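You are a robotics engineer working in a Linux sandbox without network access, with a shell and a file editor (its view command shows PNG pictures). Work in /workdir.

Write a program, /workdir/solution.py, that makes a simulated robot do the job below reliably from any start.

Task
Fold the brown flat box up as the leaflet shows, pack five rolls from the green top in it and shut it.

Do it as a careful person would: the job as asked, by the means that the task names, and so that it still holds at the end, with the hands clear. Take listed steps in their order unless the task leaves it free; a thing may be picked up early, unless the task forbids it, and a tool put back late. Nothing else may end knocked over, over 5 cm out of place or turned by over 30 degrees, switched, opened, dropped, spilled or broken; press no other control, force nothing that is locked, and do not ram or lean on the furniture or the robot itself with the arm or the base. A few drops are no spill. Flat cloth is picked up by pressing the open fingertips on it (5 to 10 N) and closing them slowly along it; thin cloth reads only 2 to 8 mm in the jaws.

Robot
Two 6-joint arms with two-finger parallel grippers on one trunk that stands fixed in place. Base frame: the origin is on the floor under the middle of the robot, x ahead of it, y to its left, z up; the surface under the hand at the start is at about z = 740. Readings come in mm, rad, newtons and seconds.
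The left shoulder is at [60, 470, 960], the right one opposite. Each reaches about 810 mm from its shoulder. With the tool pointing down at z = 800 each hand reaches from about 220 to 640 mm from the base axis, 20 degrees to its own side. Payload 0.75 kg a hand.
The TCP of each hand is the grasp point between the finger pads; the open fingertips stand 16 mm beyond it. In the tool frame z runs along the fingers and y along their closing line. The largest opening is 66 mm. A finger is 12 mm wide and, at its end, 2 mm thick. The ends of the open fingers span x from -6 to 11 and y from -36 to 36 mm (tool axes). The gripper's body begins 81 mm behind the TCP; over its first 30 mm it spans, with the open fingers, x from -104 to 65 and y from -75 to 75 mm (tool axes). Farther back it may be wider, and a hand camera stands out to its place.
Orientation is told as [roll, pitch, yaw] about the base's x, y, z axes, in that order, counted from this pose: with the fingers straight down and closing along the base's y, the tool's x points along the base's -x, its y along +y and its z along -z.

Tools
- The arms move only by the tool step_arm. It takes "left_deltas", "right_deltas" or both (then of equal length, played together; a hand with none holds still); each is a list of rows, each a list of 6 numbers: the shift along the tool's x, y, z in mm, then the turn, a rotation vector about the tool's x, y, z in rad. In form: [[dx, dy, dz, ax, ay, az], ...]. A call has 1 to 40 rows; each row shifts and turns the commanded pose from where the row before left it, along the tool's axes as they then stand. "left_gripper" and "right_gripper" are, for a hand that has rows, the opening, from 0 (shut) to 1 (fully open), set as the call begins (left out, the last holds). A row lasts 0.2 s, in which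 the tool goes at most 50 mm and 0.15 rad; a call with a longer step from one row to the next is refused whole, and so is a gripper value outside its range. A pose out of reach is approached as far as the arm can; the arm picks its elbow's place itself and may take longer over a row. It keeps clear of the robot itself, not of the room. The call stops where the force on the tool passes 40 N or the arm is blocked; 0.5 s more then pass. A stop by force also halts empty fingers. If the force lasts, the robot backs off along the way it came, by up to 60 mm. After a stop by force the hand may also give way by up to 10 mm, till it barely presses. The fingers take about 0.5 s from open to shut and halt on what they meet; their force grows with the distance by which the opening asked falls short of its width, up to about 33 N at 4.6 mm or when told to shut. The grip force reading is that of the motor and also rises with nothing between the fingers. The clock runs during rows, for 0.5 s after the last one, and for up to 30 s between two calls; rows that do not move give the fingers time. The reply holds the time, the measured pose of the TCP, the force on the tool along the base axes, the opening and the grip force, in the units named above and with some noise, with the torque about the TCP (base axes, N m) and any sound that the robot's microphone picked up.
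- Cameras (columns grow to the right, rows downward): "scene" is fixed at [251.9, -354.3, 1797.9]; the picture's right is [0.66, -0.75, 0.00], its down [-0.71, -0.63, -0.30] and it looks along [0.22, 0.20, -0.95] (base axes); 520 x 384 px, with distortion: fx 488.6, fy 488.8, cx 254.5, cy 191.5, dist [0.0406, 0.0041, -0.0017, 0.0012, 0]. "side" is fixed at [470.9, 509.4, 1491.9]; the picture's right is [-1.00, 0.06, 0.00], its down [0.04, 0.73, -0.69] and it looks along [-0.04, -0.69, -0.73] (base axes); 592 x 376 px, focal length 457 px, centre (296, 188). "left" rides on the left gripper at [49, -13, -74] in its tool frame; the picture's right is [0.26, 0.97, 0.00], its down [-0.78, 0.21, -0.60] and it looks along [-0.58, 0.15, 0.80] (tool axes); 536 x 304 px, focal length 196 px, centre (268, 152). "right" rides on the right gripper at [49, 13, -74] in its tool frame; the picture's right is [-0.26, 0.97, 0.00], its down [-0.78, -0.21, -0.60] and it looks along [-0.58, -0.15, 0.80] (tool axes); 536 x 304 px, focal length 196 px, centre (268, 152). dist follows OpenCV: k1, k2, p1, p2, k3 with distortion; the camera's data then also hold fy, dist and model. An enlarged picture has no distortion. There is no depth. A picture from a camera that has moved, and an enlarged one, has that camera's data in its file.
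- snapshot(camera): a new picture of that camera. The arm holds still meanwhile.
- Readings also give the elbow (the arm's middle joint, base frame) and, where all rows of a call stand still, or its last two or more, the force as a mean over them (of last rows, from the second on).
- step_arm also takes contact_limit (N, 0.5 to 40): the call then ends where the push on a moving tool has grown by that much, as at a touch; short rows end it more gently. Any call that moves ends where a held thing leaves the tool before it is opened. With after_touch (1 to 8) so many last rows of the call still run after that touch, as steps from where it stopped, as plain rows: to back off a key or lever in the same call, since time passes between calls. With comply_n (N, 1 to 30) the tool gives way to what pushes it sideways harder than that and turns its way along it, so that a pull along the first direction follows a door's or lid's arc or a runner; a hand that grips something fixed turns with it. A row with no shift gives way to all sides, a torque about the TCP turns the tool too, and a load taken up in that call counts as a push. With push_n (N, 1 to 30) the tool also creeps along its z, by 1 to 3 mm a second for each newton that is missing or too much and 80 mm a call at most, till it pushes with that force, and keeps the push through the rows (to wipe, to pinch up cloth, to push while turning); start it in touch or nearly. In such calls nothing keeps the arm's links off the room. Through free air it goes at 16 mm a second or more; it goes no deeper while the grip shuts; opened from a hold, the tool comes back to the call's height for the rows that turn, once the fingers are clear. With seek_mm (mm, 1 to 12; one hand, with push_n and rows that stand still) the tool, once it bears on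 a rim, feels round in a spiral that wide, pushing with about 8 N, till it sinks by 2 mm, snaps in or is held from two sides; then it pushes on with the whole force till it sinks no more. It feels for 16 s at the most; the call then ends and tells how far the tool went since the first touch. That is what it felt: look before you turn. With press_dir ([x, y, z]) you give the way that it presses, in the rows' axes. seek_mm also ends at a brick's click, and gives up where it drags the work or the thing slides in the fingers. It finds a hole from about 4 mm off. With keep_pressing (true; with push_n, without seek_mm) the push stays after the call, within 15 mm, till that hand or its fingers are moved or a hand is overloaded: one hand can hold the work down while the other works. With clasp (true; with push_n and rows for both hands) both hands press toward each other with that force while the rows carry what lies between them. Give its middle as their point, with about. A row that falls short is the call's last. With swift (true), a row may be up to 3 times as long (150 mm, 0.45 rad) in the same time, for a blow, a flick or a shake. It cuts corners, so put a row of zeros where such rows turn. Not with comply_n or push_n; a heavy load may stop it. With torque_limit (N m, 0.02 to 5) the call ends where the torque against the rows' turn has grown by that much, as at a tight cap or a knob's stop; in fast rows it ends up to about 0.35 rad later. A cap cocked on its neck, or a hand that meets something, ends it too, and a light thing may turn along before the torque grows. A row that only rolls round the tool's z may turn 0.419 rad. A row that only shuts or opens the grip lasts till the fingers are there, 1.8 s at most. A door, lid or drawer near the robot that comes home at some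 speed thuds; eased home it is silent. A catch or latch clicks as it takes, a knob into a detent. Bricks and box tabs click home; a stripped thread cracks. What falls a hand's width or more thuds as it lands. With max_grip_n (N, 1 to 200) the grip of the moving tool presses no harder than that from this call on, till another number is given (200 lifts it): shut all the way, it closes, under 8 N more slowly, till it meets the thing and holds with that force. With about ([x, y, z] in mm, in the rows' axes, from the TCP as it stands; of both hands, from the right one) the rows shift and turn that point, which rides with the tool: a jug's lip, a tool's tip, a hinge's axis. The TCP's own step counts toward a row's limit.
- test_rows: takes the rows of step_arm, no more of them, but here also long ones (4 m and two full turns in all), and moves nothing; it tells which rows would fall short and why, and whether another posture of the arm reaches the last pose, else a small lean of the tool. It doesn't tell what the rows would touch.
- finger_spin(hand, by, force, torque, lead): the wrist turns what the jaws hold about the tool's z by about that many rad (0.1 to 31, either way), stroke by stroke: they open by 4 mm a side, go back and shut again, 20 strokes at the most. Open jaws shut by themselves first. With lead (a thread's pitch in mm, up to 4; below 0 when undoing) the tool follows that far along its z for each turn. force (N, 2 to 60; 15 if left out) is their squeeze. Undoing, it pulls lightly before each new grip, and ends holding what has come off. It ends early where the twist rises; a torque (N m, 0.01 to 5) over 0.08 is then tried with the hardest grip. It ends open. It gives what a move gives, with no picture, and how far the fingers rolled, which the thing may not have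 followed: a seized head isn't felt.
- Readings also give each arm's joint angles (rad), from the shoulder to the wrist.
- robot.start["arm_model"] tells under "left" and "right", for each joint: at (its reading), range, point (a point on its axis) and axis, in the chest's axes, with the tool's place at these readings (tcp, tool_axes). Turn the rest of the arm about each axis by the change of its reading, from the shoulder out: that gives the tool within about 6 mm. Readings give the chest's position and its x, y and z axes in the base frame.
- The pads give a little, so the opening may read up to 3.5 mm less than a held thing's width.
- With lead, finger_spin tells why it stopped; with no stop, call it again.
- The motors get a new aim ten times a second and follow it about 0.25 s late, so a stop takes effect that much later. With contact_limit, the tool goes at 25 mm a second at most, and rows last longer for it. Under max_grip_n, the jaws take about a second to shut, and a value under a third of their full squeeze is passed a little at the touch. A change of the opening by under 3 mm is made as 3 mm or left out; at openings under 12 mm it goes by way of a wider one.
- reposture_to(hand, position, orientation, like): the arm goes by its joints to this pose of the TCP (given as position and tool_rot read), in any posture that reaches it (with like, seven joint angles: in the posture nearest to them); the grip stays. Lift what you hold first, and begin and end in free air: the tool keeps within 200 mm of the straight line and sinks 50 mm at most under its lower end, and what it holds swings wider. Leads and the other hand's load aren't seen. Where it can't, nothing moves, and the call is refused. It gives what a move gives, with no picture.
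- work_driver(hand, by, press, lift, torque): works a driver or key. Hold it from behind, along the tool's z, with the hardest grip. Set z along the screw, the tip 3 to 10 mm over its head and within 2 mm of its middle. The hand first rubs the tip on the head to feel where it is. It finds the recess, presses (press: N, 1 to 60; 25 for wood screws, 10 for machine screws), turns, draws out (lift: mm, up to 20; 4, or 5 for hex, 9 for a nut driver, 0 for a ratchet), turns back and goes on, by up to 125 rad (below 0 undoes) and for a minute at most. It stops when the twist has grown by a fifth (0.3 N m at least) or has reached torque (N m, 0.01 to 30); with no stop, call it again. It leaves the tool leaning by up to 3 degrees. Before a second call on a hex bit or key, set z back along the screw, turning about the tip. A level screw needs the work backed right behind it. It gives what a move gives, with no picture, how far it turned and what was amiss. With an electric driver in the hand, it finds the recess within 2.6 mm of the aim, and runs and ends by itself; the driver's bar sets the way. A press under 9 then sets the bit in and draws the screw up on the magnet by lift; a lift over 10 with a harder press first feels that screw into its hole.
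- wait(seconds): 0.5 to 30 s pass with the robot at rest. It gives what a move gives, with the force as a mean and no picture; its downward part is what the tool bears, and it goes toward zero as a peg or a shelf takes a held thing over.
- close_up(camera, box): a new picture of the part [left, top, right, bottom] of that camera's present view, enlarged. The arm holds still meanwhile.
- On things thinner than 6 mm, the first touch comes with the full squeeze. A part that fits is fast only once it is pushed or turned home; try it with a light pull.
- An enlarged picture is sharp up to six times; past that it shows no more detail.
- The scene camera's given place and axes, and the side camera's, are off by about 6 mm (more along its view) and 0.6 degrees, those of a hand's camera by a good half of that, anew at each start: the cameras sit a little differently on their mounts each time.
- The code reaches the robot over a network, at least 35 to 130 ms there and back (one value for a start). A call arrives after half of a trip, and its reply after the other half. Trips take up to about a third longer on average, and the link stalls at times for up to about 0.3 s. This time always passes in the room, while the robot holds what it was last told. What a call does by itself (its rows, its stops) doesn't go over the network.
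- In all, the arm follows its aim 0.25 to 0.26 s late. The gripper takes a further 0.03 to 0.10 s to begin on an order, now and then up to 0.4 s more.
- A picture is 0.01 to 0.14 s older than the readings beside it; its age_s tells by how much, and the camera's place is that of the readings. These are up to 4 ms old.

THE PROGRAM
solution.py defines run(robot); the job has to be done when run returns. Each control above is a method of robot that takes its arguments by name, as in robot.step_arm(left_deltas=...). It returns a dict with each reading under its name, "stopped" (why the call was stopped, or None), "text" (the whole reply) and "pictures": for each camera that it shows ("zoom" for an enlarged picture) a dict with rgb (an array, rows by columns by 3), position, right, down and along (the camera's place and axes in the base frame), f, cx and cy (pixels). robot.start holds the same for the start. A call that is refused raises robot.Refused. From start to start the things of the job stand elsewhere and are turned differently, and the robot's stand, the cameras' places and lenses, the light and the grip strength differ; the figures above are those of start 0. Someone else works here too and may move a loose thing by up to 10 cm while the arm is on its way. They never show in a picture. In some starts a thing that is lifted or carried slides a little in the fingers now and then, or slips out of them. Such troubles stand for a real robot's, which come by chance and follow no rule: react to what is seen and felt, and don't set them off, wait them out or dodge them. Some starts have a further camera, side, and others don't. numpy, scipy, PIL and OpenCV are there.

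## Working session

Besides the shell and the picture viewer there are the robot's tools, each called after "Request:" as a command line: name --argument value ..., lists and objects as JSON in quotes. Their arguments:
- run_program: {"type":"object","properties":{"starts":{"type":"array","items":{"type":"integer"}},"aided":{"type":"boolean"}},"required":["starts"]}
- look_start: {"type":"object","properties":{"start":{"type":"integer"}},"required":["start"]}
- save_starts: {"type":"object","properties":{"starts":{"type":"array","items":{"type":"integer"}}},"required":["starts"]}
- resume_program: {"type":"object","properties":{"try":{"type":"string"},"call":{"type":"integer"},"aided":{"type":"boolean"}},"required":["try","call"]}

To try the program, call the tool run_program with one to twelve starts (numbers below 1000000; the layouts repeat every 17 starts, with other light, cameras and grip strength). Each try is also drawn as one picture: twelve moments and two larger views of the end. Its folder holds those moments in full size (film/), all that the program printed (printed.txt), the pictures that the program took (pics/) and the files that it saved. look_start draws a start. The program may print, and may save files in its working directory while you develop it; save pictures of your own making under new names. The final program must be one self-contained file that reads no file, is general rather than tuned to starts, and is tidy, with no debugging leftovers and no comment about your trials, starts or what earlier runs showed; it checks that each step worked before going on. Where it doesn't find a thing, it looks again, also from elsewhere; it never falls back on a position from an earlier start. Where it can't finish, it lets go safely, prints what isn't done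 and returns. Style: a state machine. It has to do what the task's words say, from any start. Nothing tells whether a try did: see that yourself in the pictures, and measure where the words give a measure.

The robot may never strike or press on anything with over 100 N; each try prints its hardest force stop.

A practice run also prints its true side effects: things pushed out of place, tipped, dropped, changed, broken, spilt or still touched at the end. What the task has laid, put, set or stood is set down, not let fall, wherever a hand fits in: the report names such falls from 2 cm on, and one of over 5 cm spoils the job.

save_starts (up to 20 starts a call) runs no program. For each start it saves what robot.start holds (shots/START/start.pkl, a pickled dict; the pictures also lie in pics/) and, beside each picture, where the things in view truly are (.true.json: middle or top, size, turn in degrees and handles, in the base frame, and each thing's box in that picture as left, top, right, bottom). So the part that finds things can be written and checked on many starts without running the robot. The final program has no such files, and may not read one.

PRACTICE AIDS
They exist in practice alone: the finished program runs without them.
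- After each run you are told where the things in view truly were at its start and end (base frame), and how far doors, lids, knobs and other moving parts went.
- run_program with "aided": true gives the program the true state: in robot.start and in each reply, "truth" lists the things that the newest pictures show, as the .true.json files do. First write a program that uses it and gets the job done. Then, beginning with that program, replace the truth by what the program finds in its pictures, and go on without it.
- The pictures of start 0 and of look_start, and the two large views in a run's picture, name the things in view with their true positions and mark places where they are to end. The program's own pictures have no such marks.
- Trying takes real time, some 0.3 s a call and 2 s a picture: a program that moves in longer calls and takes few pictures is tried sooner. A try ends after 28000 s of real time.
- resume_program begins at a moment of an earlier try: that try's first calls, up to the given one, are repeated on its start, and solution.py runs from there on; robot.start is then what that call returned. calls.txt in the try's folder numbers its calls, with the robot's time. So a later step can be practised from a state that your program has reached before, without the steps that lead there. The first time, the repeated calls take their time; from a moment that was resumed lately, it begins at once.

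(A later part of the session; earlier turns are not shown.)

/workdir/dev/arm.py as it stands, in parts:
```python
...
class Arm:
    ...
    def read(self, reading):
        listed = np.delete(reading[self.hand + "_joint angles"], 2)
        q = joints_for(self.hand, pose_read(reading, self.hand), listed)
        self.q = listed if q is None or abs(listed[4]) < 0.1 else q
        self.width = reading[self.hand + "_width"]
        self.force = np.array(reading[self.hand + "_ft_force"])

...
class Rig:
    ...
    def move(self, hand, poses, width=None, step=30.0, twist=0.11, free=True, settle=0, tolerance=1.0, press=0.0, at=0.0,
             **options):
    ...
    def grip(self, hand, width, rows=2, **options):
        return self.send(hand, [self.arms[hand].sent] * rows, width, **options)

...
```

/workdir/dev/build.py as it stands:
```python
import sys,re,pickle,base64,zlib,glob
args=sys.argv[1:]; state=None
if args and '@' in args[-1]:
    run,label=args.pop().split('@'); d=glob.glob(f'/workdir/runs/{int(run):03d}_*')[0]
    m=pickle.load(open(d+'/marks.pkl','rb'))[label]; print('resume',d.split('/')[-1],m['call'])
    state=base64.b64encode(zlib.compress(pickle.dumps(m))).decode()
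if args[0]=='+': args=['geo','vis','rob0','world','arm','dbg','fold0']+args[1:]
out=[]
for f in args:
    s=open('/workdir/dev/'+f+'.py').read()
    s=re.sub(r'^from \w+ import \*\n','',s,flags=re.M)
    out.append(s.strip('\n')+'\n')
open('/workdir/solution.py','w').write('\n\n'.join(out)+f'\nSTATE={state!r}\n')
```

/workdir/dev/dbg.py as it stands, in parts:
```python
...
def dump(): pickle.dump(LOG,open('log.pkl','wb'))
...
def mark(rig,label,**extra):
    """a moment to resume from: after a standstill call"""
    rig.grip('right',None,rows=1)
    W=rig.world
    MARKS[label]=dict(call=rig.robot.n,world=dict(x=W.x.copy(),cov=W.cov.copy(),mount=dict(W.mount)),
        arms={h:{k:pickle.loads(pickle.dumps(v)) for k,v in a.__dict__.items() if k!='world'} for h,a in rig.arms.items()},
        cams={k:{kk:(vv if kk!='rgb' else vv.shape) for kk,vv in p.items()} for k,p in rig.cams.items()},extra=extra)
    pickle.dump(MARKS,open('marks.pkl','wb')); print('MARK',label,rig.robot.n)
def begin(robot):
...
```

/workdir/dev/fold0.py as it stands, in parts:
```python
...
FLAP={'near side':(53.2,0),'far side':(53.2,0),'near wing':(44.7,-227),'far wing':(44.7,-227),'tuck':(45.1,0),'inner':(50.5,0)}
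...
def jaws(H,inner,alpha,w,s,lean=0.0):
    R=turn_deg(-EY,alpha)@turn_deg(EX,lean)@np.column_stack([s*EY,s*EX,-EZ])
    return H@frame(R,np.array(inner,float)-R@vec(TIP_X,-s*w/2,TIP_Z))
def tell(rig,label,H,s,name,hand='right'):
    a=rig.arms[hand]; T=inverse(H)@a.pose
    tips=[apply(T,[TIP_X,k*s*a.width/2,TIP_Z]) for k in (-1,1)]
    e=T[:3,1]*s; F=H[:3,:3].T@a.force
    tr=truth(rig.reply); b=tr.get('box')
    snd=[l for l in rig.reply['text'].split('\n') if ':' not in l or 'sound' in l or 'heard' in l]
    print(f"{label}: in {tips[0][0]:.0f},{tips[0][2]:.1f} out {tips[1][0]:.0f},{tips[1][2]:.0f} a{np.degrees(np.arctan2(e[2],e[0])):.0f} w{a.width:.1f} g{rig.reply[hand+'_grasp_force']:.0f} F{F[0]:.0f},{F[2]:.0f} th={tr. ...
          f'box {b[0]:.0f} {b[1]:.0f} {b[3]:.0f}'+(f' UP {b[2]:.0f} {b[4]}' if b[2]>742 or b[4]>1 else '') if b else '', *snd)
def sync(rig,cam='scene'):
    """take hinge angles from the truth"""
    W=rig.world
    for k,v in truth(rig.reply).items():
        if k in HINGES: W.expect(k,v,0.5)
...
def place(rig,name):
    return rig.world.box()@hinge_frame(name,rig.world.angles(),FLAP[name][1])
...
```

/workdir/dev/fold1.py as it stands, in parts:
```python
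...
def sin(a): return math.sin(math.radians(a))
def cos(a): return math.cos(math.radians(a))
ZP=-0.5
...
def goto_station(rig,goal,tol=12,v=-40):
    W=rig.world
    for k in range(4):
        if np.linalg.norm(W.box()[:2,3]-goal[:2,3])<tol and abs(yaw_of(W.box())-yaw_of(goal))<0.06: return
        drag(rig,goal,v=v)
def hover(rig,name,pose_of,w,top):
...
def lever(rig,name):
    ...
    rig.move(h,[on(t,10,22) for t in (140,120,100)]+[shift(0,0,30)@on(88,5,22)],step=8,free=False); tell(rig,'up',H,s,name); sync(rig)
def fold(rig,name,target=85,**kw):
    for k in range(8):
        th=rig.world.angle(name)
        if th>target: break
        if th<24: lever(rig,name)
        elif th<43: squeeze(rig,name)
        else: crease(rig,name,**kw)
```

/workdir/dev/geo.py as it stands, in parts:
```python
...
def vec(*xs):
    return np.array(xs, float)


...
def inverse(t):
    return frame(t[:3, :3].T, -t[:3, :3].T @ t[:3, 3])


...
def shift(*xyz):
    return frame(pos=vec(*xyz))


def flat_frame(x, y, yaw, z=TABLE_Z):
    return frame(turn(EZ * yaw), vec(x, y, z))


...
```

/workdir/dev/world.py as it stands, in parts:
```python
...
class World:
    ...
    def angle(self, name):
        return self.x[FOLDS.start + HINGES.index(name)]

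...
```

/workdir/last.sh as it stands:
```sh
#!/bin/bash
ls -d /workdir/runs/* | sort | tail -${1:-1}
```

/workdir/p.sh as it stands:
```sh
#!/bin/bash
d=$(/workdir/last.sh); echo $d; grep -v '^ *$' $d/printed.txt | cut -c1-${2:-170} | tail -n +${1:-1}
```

Request:
resume_program --try "019_start2" --call 18 --aided true

```text
start 2: the program ran to its end; ended at 277 s after 176 calls; force stops 0; side effects: none; picture: runs/021_start2/film.png
truly, at the start (base frame, mm): brown flat box middle [435.0, -249.0, 741.0], turned 179.0 degrees; roll middle [347.0, 76.0, 750.0], turned -33.0 degrees; brown flat box inside top [435.0, -250.0, 743.0], turned 179.0 degrees; roll middle [310.0, -24.0, 750.0], turned -65.0 degrees; roll middle [440.0, -20.0, 750.0], turned 10.0 degrees; roll middle [447.0, 82.0, 750.0], turned 29.0 degrees; roll middle [556.0, 22.0, 750.0], turned 82.0 degrees; brown flat box right side middle [302.0, -246.0, 741.0], turned to 0.0 degrees (shut 90.0, open 0.0); brown flat box front wall middle [437.0, -140.0, 741.0], turned to -0.0 degrees (shut 90.0, open 0.0); brown flat box back wall middle [433.0, -357.0, 741.0], turned to -0.0 degrees (shut 90.0, open 0.0); brown flat box right front ear middle [304.0, -139.0, 741.0], turned to -0.0 degrees (shut 90.0, open 0.0); brown flat box wall top middle [438.0, -111.0, 741.0], turned to -0.0 degrees (shut 90.0, open 0.0); brown flat box right back ear middle [300.0, -354.0, 741.0], turned to 0.0 degrees (shut 90.0, open 0.0); brown flat box inner wall middle [438.0, -81.0, 741.0], turned to -0.0 degrees (shut 90.0, open 0.0); brown flat box left side middle [568.0, -251.0, 741.0], turned to 0.0 degrees (shut 90.0, open 0.0); brown flat box left front ear middle [570.0, -144.0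, 741.0], turned to -0.0 degrees (shut 90.0, open 0.0)
truly, at the end (base frame, mm): brown flat box middle [431.0, -335.0, 742.0], turned -177.0 degrees; roll middle [347.0, 76.0, 750.0], turned -33.0 degrees; brown flat box inside top [431.0, -337.0, 743.0], turned -177.0 degrees; roll middle [310.0, -24.0, 750.0], turned -65.0 degrees; roll middle [440.0, -20.0, 750.0], turned 10.0 degrees; roll middle [447.0, 82.0, 750.0], turned 29.0 degrees; roll middle [556.0, 22.0, 750.0], turned 82.0 degrees; brown flat box right side middle [320.0, -340.0, 768.0], turned to 79.1 degrees (shut 90.0, open 0.0); brown flat box left side middle [543.0, -330.0, 768.0], turned to 79.1 degrees (shut 90.0, open 0.0); brown flat box front wall middle [426.0, -227.0, 742.0], turned to 0.0 degrees (shut 90.0, open 0.0); brown flat box back wall middle [436.0, -443.0, 742.0], turned to -0.0 degrees (shut 90.0, open 0.0); brown flat box wall top middle [425.0, -197.0, 742.0], turned to 0.0 degrees (shut 90.0, open 0.0); brown flat box right front ear middle [315.0, -233.0, 767.0], turned to -0.6 degrees (shut 90.0, open 0.0); brown flat box left front ear middle [538.0, -222.0, 767.0], turned to -0.8 degrees (shut 90.0, open 0.0); brown flat box right back ear middle [325.0, -448.0, 767.0], turned to -0.7 degrees (shut 90.0, open 0.0); brown flat box left back ear middle [548.0, -437.0, 767.0], turned to -0.7 degrees (shut 90.0, open 0.0)
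truly, parts that move: brown flat box right side turns from 90 (shut) to 0 (open) degrees: 0 at the start, 0 to 141.6 on the way, 79.1 at the end; brown flat box front wall turns from 90 (shut) to 0 (open) degrees: -0 at the start, -0 to 0.7 on the way, 0 at the end; brown flat box back wall turns from 90 (shut) to 0 (open) degrees: -0 at the start, -1 to 0.1 on the way, -0 at the end; brown flat box right front ear turns from 90 (shut) to 0 (open) degrees: -0 at the start, -9.3 to 0.2 on the way, -0.6 at the end; brown flat box wall top turns from 90 (shut) to 0 (open) degrees: -0 at the start, -0.1 to -0 on the way, 0 at the end; brown flat box right back ear turns from 90 (shut) to 0 (open) degrees: 0 at the start, -9.4 to 0.4 on the way, -0.7 at the end; brown flat box inner wall turns from 90 (shut) to 0 (open) degrees: -0 at the start, -0 to -0 on the way, -0 at the end; brown flat box left side turns from 90 (shut) to 0 (open) degrees: 0 at the start, 0 to 141.6 on the way, 79.1 at the end
```

```bash
cd /workdir; ./p.sh 1 | grep -v '^down\|^back'
```

```text
/workdir/runs/021_start2
LEVER far side 0 8
grip: in -3,-2.6 out 54,-5 a-2 w57.4 g9 F-7,17 th=0.2 box 429 -326 0
half: in -3,-1.2 out 52,14 a16 w56.6 g5 F16,15 th=20.3 box 429 -326 -1
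rolled: in -3,0.1 out 42,31 a34 w54.3 g4 F9,13 th=39.0 box 426 -325 -2
up: in -2,61.5 out 64,66 a4 w66.1 g0 F-4,-7 th=14.9 box 428 -324 -1
  miss [ 1.1 -0.6 -3.6]
  resync 0.8999999999999986
LEVER far side 15 10
grip: in -6,-2.1 out 52,-3 a-1 w58.1 g6 F-8,20 th=14.9 box 431 -324 -1
half: in -9,-0.2 out 43,14 a16 w53.6 g8 F18,8 th=34.5 box 424 -325 -2
rolled: in -10,0.9 out 30,27 a33 w47.5 g8 F11,12 th=49.3 box 417 -326 -3
up: in -8,62.5 out 58,66 a3 w65.7 g0 F2,-7 th=21.8 box 418 -327 -1
  miss [-1.6 -1.5 -3.2]
  resync 0.7999999999999972
LEVER far side 22 13
grip: in -8,-1.8 out 49,-3 a-2 w57.4 g5 F-14,21 th=21.7 box 421 -327 -1
half: in -10,-0.2 out 43,14 a16 w54.3 g7 F16,16 th=43.3 box 418 -327 -2
rolled: in -10,1.0 out 32,29 a33 w49.8 g4 F10,11 th=64.2 box 415 -326 -2
up: in -9,61.6 out 57,66 a4 w65.7 g0 F-2,-7 th=30.3 box 410 -327 -2
  miss [-1.   0.3 -3.9]
  resync 0.8999999999999915
SQUEEZE far side 30 16
a4 t36 w60: in -17,-0.5 out 42,4 a4 w59.7 g0 F17,10 th=31.2 box 408 -329 -2
a14 t49 w57: in -16,-0.1 out 39,13 a14 w56.2 g0 F15,14 th=44.2 box 407 -329 -2
a24 t63 w54: in -16,0.2 out 33,22 a24 w53.2 g0 F14,14 th=57.1 box 406 -328 -2
a34 t76 w51: in -16,1.2 out 26,29 a34 w49.8 g0 F7,15 th=69.1 box 405 -328 -2
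a34 t90 w40: in -14,1.3 out 21,26 a34 w42.9 g7 F13,17 th=63.4 box 396 -330 -1
a34 t104 w29: in -14,1.4 out 21,26 a35 w42.6 g19 F15,22 th=63.9 box 396 -330 -1
a34 t118 w16: in -15,1.1 out 20,26 a35 w42.6 g18 F18,22 th=64.5 box 394 -329 -2
up: in -16,62.3 out 50,67 a4 w66.1 g0 F-3,-7 th=33.5 box 396 -328 -1
  miss [ 0.3 -0.1 -3. ]
  resync 0.7999999999999972
SQUEEZE far side 34 18
a4 t39 w60: in -19,-0.4 out 40,4 a4 w59.3 g0 F17,10 th=34.2 box 392 -330 -1
a14 t53 w57: in -19,-0.0 out 35,13 a14 w55.5 g0 F15,16 th=48.1 box 391 -330 -1
a24 t67 w53: in -20,0.4 out 27,21 a24 w51.7 g0 F14,14 th=63.4 box 390 -330 -2
a34 t81 w49: in -19,1.2 out 21,28 a34 w47.5 g0 F1,21 th=76.8 box 390 -330 -2
a34 t94 w39: in -17,1.5 out 15,24 a35 w38.8 g0 F8,18 th=84.4 box 388 -330 -1
a34 t106 w29: in -17,1.0 out 4,15 a34 w25.5 g0 F7,23 th=99.9 box 388 -330 -1
a34 t118 w17: in -16,0.9 out -2,11 a34 w17.5 g0 F9,25 th=108.7 box 388 -330 -1
up: in -20,61.6 out 45,66 a4 w65.4 g0 F-3,-6 th=54.7 box 383 -329 -1
  miss [-2.9 -0.6 -3.7]
  resync 0.8000000000000114
CREASE far side 55 -10
astride: in 4,30.8 out 39,23 a-12 w36.5 g0 F-13,2 th=54.7 box 383 -329 -1
grip: in 6,34.3 out 8,34 a-12 w1.9 g33 F18,-4 th=76.7 box 382 -328 -1
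top: in -32,22.8 out -31,24 a51 w1.9 g32 F2,8 th=137.7 box 379 -333 -2
open: in -40,14.2 out -32,24 a48 w12.9 g4 F6,0 th=137.9 box 377 -333 -2
open: in -51,10.9 out -31,23 a32 w23.2 g3 F-1,4 th=138.2 box 376 -334 -1
flat150: in -57,13.4 out -35,21 a18 w23.6 g5 F-3,18 th=141.6 box 374 -334 -1
up: in -18,67.2 out 4,69 a5 w22.0 g0 F-3,-6 th=80.8 box 367 -334 0
MARK far side 108
dragged [ 416.8 -333. ] -0.08291741213328951 goal [ 425. -335.] 0.0
LEVER near side 0 8
grip: in -9,0.3 out 54,-3 a-3 w63.1 g8 F5,22 th=0.3 box 416 -333 0
half: in -9,0.5 out 50,17 a16 w61.9 g4 F11,17 th=22.4 box 416 -333 0
rolled: in -8,0.5 out 40,33 a34 w58.5 g5 F15,16 th=42.8 box 416 -332 0
up: in -9,67.8 out 56,72 a4 w65.7 g0 F1,-7 th=18.3 box 422 -332 0
  miss [-0.1  0.2  2.4]
  resync 0.799999999999983
LEVER near side 18 11
grip: in -9,0.4 out 51,-2 a-2 w59.3 g7 F-4,22 th=18.3 box 421 -332 0
half: in -8,0.5 out 46,16 a16 w55.5 g4 F12,17 th=40.3 box 421 -332 0
rolled: in -8,0.4 out 34,29 a34 w50.5 g6 F14,16 th=60.2 box 424 -332 0
up: in -9,68.9 out 56,73 a4 w65.7 g0 F1,-9 th=28.2 box 433 -332 -1
  miss [0.9 1.5 3.5]
  resync 0.9000000000000057
SQUEEZE near side 28 15
a4 t33 w60: in -13,0.2 out 47,5 a5 w60.4 g2 F12,18 th=32.1 box 431 -332 -1
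a14 t47 w58: in -13,0.3 out 43,15 a14 w58.1 g2 F12,16 th=45.4 box 431 -332 -1
a24 t60 w55: in -12,0.4 out 37,23 a24 w54.7 g0 F15,16 th=58.3 box 432 -332 -1
a34 t73 w52: in -14,0.0 out 29,28 a34 w51.3 g0 F16,17 th=69.5 box 435 -332 -1
a34 t88 w41: in -15,0.7 out 21,25 a34 w43.7 g9 F19,22 th=61.3 box 449 -333 0
a34 t103 w29: in -21,1.9 out 14,25 a34 w41.4 g19 F19,26 th=62.0 box 455 -333 0
a34 t118 w15: in -25,4.1 out 8,26 a33 w39.1 g17 F16,25 th=63.3 box 461 -333 0
up: in -14,80.1 out 52,85 a4 w65.7 g0 F3,-7 th=32.5 box 454 -334 -1
  miss [-0.8  0.7 14.9]
  resync 0.8000000000000114
SQUEEZE near side 32 17
a4 t38 w60: in -18,0.5 out 43,5 a4 w61.6 g6 F9,15 th=36.7 box 454 -334 -1
a14 t52 w57: in -17,0.3 out 38,14 a14 w56.2 g0 F10,17 th=52.5 box 454 -334 -1
a24 t66 w53: in -16,-0.1 out 32,21 a24 w52.4 g0 F13,16 th=66.1 box 454 -334 -1
a34 t80 w49: in -16,-0.1 out 24,27 a33 w48.3 g0 F16,16 th=79.1 box 455 -334 -1
a34 t92 w40: in -16,-0.2 out 18,22 a34 w40.3 g0 F16,21 th=79.3 box 463 -335 -1
a34 t105 w29: in -16,0.0 out 7,15 a34 w27.4 g0 F18,19 th=90.3 box 468 -337 -1
a34 t118 w17: in -16,-0.1 out -4,8 a33 w14.4 g0 F18,19 th=104.5 box 469 -337 -1
up: in -18,70.7 out 47,75 a4 w66.1 g0 F3,-8 th=52.3 box 473 -337 -1
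  miss [ 1.1 -0.1  5.5]
  resync 0.799999999999983
CREASE near side 52 0
astride: in 6,31.7 out 43,24 a-12 w38.0 g0 F-8,-8 th=52.3 box 473 -337 -1
grip: in 7,37.1 out 9,37 a-12 w1.9 g32 F8,2 th=77.4 box 473 -335 -1 UP 743 1
top: in -32,21.3 out -31,23 a51 w1.9 g32 F15,7 th=138.2 box 479 -333 0
open: in -42,11.8 out -33,22 a48 w13.3 g4 F-13,3 th=138.3 box 482 -333 0
open: in -52,7.2 out -32,19 a31 w23.6 g5 F-10,7 th=138.5 box 483 -333 0
flat150: in -57,11.3 out -34,18 a17 w23.6 g5 F-6,15 th=141.6 box 483 -333 0
up: in -19,65.3 out 3,67 a5 w22.0 g0 F-11,-4 th=79.9 box 491 -334 -1
MARK near side 188
dragged [ 431.1 -334.9] 2.6590809477852133 goal [ 425. -335.] 0.0
MARK sides 194
```

```bash
cd /workdir/dev; python3 - <<'E'
s=open('fold1.py').read()
a=s.index('def fold(')
s=s[:a]+'''def edge_pose(H,L,t,a,g,w,s,lean=0):
    """the outer pad on the flap's edge, g from its tip"""
    tip=vec(L*cos(t)+1.35*sin(t)+g*sin(a),0,L*sin(t)-1.35*cos(t)-g*cos(a)+ZP-0.8)
    return jaws(H,tip-w*vec(cos(a),0,sin(a)),a,w,s,lean)
def scoop(rig,name,top=125,a0=-12):
    W=rig.world; A=rig.arms[h]; L=FLAP[name][0]; th=W.angle(name)
    H=place(rig,name); lean=0
    g=min(L*sin(th)-2.5,24)
    need=lambda t:(g*math.tan(math.radians(90+a0-t))+2.7/max(sin(t-a0),0.3))
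    w=min(need(th)+14,66)
    print('SCOOP',name,round(th),round(g),round(w))
    H,s=hover(rig,name,lambda H,s,z:shift(0,0,z)@H@shift(6,0,0)@inverse(H)@edge_pose(H,L,th,a0,g,w,s),w,g+18)
    out=H@shift(6,0,0)@inverse(H)
    rig.move(h,[shift(0,0,g)@out@edge_pose(H,L,th,a0,g,w,s),out@edge_pose(H,L,th,a0,g,w,s)],step=12,settle=1); tell(rig,'astride',H,s,name)
    for t in np.linspace(th,90+a0,4):
        w=need(t)
        rig.move(h,edge_pose(H,L,t,a0,g,w,s),w-3 if t<89+a0 else 0,step=12,free=False); tell(rig,f't{t:.0f} w{w:.0f}',H,s,name)
    w=A.width
    rig.move(h,[edge_pose(H,L,t,t-90,g,w,s) for t in np.linspace(90+a0,top,10)],free=False,press=2); tell(rig,f'top',H,s,name)
    rest=0.59*(top-15)
    rig.move(h,[edge_pose(H,L,t,t-90,g,w,s) for t in np.linspace(top,max(rest+8,90+a0),6)],free=False); tell(rig,f'back',H,s,name)
    rig.grip(h,40,rows=1); rig.move(h,shift(0,0,40)@A.pose); tell(rig,'up',H,s,name); sync(rig)
'''+s[a:]
open('fold1.py','w').write(s)
E
cat > e7.py <<'E'
from fold1 import *
def run(robot):
  try:
    rig=begin(robot); W=rig.world
    for name,x,n in (('far side',410,1),('near side',435,1),('far wing',420,1),('tuck',420,1)):
        goto_station(rig,flat_frame(x,-335,0))
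        for k in range(4):
            if W.angle(name)<12: lever(rig,name)
        mark(rig,name)
        scoop(rig,name)
  finally:
    dump(); print(' '*2600)
E
python3 build.py + fold1 e7 19@station
```

```text
resume 019_start2 18
```

Request:
resume_program --try "019_start2" --call 18 --aided true

```text
start 2: the program crashed; ended at 214 s after 122 calls; force stops 0; side effects: none; picture: runs/022_start2/film.png
truly, at the start (base frame, mm): brown flat box middle [435.0, -249.0, 741.0], turned 179.0 degrees; roll middle [347.0, 76.0, 750.0], turned -33.0 degrees; brown flat box inside top [435.0, -250.0, 743.0], turned 179.0 degrees; roll middle [310.0, -24.0, 750.0], turned -65.0 degrees; roll middle [440.0, -20.0, 750.0], turned 10.0 degrees; roll middle [447.0, 82.0, 750.0], turned 29.0 degrees; roll middle [556.0, 22.0, 750.0], turned 82.0 degrees; brown flat box right side middle [302.0, -246.0, 741.0], turned to 0.0 degrees (shut 90.0, open 0.0); brown flat box front wall middle [437.0, -140.0, 741.0], turned to -0.0 degrees (shut 90.0, open 0.0); brown flat box back wall middle [433.0, -357.0, 741.0], turned to -0.0 degrees (shut 90.0, open 0.0); brown flat box right front ear middle [304.0, -139.0, 741.0], turned to -0.0 degrees (shut 90.0, open 0.0); brown flat box wall top middle [438.0, -111.0, 741.0], turned to -0.0 degrees (shut 90.0, open 0.0); brown flat box right back ear middle [300.0, -354.0, 741.0], turned to 0.0 degrees (shut 90.0, open 0.0); brown flat box inner wall middle [438.0, -81.0, 741.0], turned to -0.0 degrees (shut 90.0, open 0.0); brown flat box left side middle [568.0, -251.0, 741.0], turned to 0.0 degrees (shut 90.0, open 0.0); brown flat box left front ear middle [570.0, -144.0, 741.0], turned to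 -0.0 degrees (shut 90.0, open 0.0)
truly, at the end (base frame, mm): brown flat box middle [379.0, -328.0, 741.0], turned 178.0 degrees; roll middle [347.0, 76.0, 750.0], turned -33.0 degrees; brown flat box inside top [379.0, -330.0, 743.0], turned 178.0 degrees; roll middle [310.0, -24.0, 750.0], turned -65.0 degrees; roll middle [440.0, -20.0, 750.0], turned 10.0 degrees; roll middle [447.0, 82.0, 750.0], turned 29.0 degrees; roll middle [556.0, 22.0, 750.0], turned 82.0 degrees; brown flat box left lid wing middle [491.0, -548.0, 748.0], turned to 19.1 degrees (shut 90.0, open 0.0); brown flat box lid middle [370.0, -539.0, 742.0], turned to -0.0 degrees (shut 90.0, open 0.0); brown flat box left back ear middle [493.0, -441.0, 765.0], turned to 0.3 degrees (shut 90.0, open 0.0); brown flat box lid flap middle [366.0, -638.0, 742.0], turned to 0.2 degrees (shut 90.0, open 0.0); brown flat box back wall middle [374.0, -436.0, 742.0], turned to 0.0 degrees (shut 90.0, open 0.0); brown flat box left side middle [498.0, -333.0, 765.0], turned to 62.4 degrees (shut 90.0, open 0.0); brown flat box right lid wing middle [248.0, -538.0, 742.0], turned to 1.4 degrees (shut 90.0, open 0.0); brown flat box right back ear middle [256.0, -431.0, 765.0], turned to 0.2 degrees (shut 90.0, open 0.0); hinge pin middle [389.0, 522.0, 759.0], turned -90.0 degrees
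truly, parts that move: brown flat box right side turns from 90 (shut) to 0 (open) degrees: 0 at the start, 0 to 122.8 on the way, 62.6 at the end; brown flat box front wall turns from 90 (shut) to 0 (open) degrees: -0 at the start, -0 to 1 on the way, -0 at the end; brown flat box back wall turns from 90 (shut) to 0 (open) degrees: -0 at the start, -0.5 to 0.6 on the way, 0 at the end; brown flat box right front ear turns from 90 (shut) to 0 (open) degrees: -0 at the start, -0 to 0.8 on the way, 0.6 at the end; brown flat box wall top turns from 90 (shut) to 0 (open) degrees: -0 at the start, -0 to 0.3 on the way, 0.2 at the end; brown flat box right back ear turns from 90 (shut) to 0 (open) degrees: 0 at the start, 0 to 0.2 on the way, 0.2 at the end; brown flat box inner wall turns from 90 (shut) to 0 (open) degrees: -0 at the start, -0 to 0.2 on the way, 0.1 at the end; brown flat box left side turns from 90 (shut) to 0 (open) degrees: 0 at the start, 0 to 125 on the way, 62.4 at the end
                                                                                                                                                                                                                                                                                                                                                                                                                                                                                                                                                                                                                                                                                                                                                                                                                                                                                                                                                                                                                                                                                                                                                                                                                                                                                                           
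Traceback (most recent call last):
  File "solution.py", line 960, in run
    scoop(rig,name)
    ~~~~~^^^^^^^^^^
  File "solution.py", line 941, in scoop
    rig.move(h,[edge_pose(H,L,t,t-90,g,w,s) for t in np.linspace(top,max(rest+8,90+a0),6)],free=False); tell(rig,f'back',H,s,name)
    ~~~~~~~~^^^^^^^^^^^^^^^^^^^^^^^^^^^^^^^^^^^^^^^^^^^^^^^^^^^^^^^^^^^^^^^^^^^^^^^^^^^^^^^^^^^^^^^^^^
  File "solution.py", line 654, in move
    self.send(hand, arm.commands(poses if isinstance(poses, list) else [poses], step, twist, press, at), width, **options)
    ~~~~~~~~~^^^^^^^^^^^^^^^^^^^^^^^^^^^^^^^^^^^^^^^^^^^^^^^^^^^^^^^^^^^^^^^^^^^^^^^^^^^^^^^^^^^^^^^^^^^^^^^^^^^^^^^^^^^^^
  File "solution.py", line 737, in send_logged
    r=_send(self,hand,commanded,width,**o); a=self.arms[hand]
  File "solution.py", line 642, in send
    raise RuntimeError(short[0])
RuntimeError: right hand out of reach, approached as far as the arm can: row 2 (row 2: the arm can't take that pose from this posture; short by 6.0 mm and 0.035 rad)
```

```bash
cd /workdir; ./p.sh 1 | grep -v '^down\|^back\|miss\|resync'
```

```text
/workdir/runs/022_start2
dragged [ 415.  -332.3] -0.15959462943133784 goal [ 410. -335.] 0.0
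LEVER far side 0 8
grip: in -5,-2.3 out 54,-5 a-2 w58.9 g7 F4,21 th=0.2 box 417 -332 0
half: in -3,-1.3 out 41,11 a16 w46.4 g0 F7,16 th=0.3 box 418 -332 -1
rolled: in -2,0.2 out 33,24 a34 w42.2 g0 F0,15 th=0.3 box 418 -331 -1
up: in -3,59.8 out 62,65 a4 w65.7 g0 F-2,-7 th=0.5 box 418 -331 0
LEVER far side 0 8
grip: in -4,-2.2 out 54,-5 a-2 w57.8 g5 F2,22 th=0.6 box 420 -331 0
half: in -7,-0.9 out 47,14 a15 w56.2 g6 F17,16 th=20.0 box 415 -331 -1
rolled: in -7,0.4 out 37,30 a33 w53.2 g5 F8,12 th=37.3 box 412 -331 -2
up: in -7,60.1 out 58,64 a3 w65.7 g0 F-3,-7 th=14.0 box 410 -331 -2
MARK far side 53
SCOOP far side 14 10 41
astride: in 16,6.3 out 56,-2 a-12 w41.4 g0 F-7,-3 th=14.0 box 410 -331 -2
t14 w27: in 25,4.3 out 50,-1 a-12 w25.5 g3 F-15,5 th=13.0 box 412 -331 -2
t35 w13: in 24,17.0 out 36,14 a-13 w12.5 g12 F16,-4 th=30.0 box 403 -333 -2
t57 w7: in 20,30.0 out 27,29 a-13 w6.8 g18 F20,-2 th=49.6 box 404 -332 -2
t78 w3: in 7,39.6 out 9,39 a-12 w2.3 g33 F18,2 th=72.4 box 404 -331 -2
top: in -25,34.7 out -23,36 a35 w1.9 g33 F5,2 th=125.0 box 409 -332 -3
up: in -12,78.9 out 27,70 a-13 w39.9 g0 F-4,-7 th=63.7 box 411 -336 -2
dragged [ 428.6 -334. ] -1.8426407538211265 goal [ 435. -335.] 0.0
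LEVER near side 0 8
grip: in -10,0.1 out 54,-3 a-3 w63.8 g5 F1,22 th=0.2 box 428 -334 -2
half: in -6,0.1 out 51,17 a17 w59.3 g8 F11,17 th=21.2 box 427 -334 -2
rolled: in -4,-0.2 out 33,24 a33 w44.5 g0 F12,17 th=5.6 box 426 -333 -1
up: in -11,61.6 out 55,66 a4 w66.1 g0 F1,-8 th=5.6 box 434 -332 -1
LEVER near side 6 8
grip: in -8,0.0 out 54,-3 a-3 w61.9 g5 F4,21 th=5.6 box 432 -332 -1
half: in -7,-0.2 out 51,17 a16 w60.4 g6 F11,17 th=28.2 box 432 -331 -1
rolled: in -7,0.0 out 41,32 a34 w57.4 g5 F14,16 th=48.9 box 432 -331 -1
up: in -8,68.1 out 58,73 a4 w65.7 g0 F2,-7 th=20.6 box 442 -333 -2
MARK near side 99
SCOOP near side 21 16 44
astride: in 8,9.4 out 52,-0 a-12 w44.8 g0 F-2,3 th=20.6 box 442 -333 -2
t21 w30: in 17,6.9 out 45,1 a-12 w28.5 g2 F-3,4 th=19.6 box 442 -332 -2
STOPPED stopped in row 2 (right hand): the held thing left the tool; the commanded pose is now the measured one
t40 w16: in 20,23.3 out 31,21 a-12 w11.0 g25 F3,3 th=44.4 box 444 -331 -2
t59 w8: in 15,31.7 out 22,30 a-13 w6.8 g13 F4,-8 th=55.5 box 446 -331 -2
t78 w3: in 1,39.7 out 7,38 a-13 w6.5 g11 F5,-7 th=55.5 box 459 -330 -2 UP 746 2
top: in -27,29.6 out -25,31 a34 w1.9 g33 F12,3 th=122.8 box 448 -327 -1
up: in -16,85.4 out 22,76 a-13 w39.9 g0 F2,-8 th=63.2 box 446 -331 -2
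dragged [ 424.8 -334. ] -2.0738335018863183 goal [ 420. -335.] 0.0
LEVER far wing 1 12
grip: in -11,-2.1 out 45,-5 a-3 w56.6 g5 F1,24 th=0.9 box 425 -334 -2
half: in -11,-0.6 out 42,15 a16 w54.7 g5 F13,14 th=24.7 box 425 -334 -2
rolled: in -6,1.3 out 27,24 a35 w40.3 g0 F-1,10 th=13.8 box 427 -334 -2
up: in -11,52.8 out 55,58 a4 w65.7 g0 F-3,-6 th=13.8 box 427 -333 -2
MARK far wing 130
SCOOP far wing 14 8 37
astride: in 12,5.9 out 48,-2 a-12 w36.9 g0 F20,-4 th=13.8 box 427 -333 -2
t14 w23: in 23,4.9 out 43,1 a-12 w19.8 g1 F-18,3 th=12.7 box 427 -333 -2
t35 w11: in 22,17.3 out 32,15 a-13 w9.5 g11 F20,-6 th=27.4 box 422 -332 -2 UP 743 1
t57 w6: in 17,27.9 out 24,27 a-12 w6.5 g24 F20,-5 th=38.6 box 419 -332 -2 UP 744 1
t78 w3: in 4,33.7 out 10,32 a-12 w6.1 g22 F19,-4 th=38.7 box 405 -333 -2 UP 747 3
STOPPED stopped in row 9 (right hand): the held thing left the tool; the commanded pose is now the measured one
top: in -20,27.0 out -20,27 a26 w0.0 g24 F1,0 th=19.1 box 379 -328 -2
Traceback (most recent call last):
  File "solution.py", line 960, in run
    scoop(rig,name)
    ~~~~~^^^^^^^^^^
  File "solution.py", line 941, in scoop
    rig.move(h,[edge_pose(H,L,t,t-90,g,w,s) for t in np.linspace(top,max(rest+8,90+a0),6)],free=False); tell(rig,f'back',H,s,name)
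    ~~~~~~~~^^^^^^^^^^^^^^^^^^^^^^^^^^^^^^^^^^^^^^^^^^^^^^^^^^^^^^^^^^^^^^^^^^^^^^^^^^^^^^^^^^^^^^^^^^
  File "solution.py", line 654, in move
    self.send(hand, arm.commands(poses if isinstance(poses, list) else [poses], step, twist, press, at), width, **options)
    ~~~~~~~~~^^^^^^^^^^^^^^^^^^^^^^^^^^^^^^^^^^^^^^^^^^^^^^^^^^^^^^^^^^^^^^^^^^^^^^^^^^^^^^^^^^^^^^^^^^^^^^^^^^^^^^^^^^^^^
  File "solution.py", line 737, in send_logged
    r=_send(self,hand,commanded,width,**o); a=self.arms[hand]
  File "solution.py", line 642, in send
    raise RuntimeError(short[0])
RuntimeError: right hand out of reach, approached as far as the arm can: row 2 (row 2: the arm can't take that pose from this posture; short by 6.0 mm and 0.035 rad)
```

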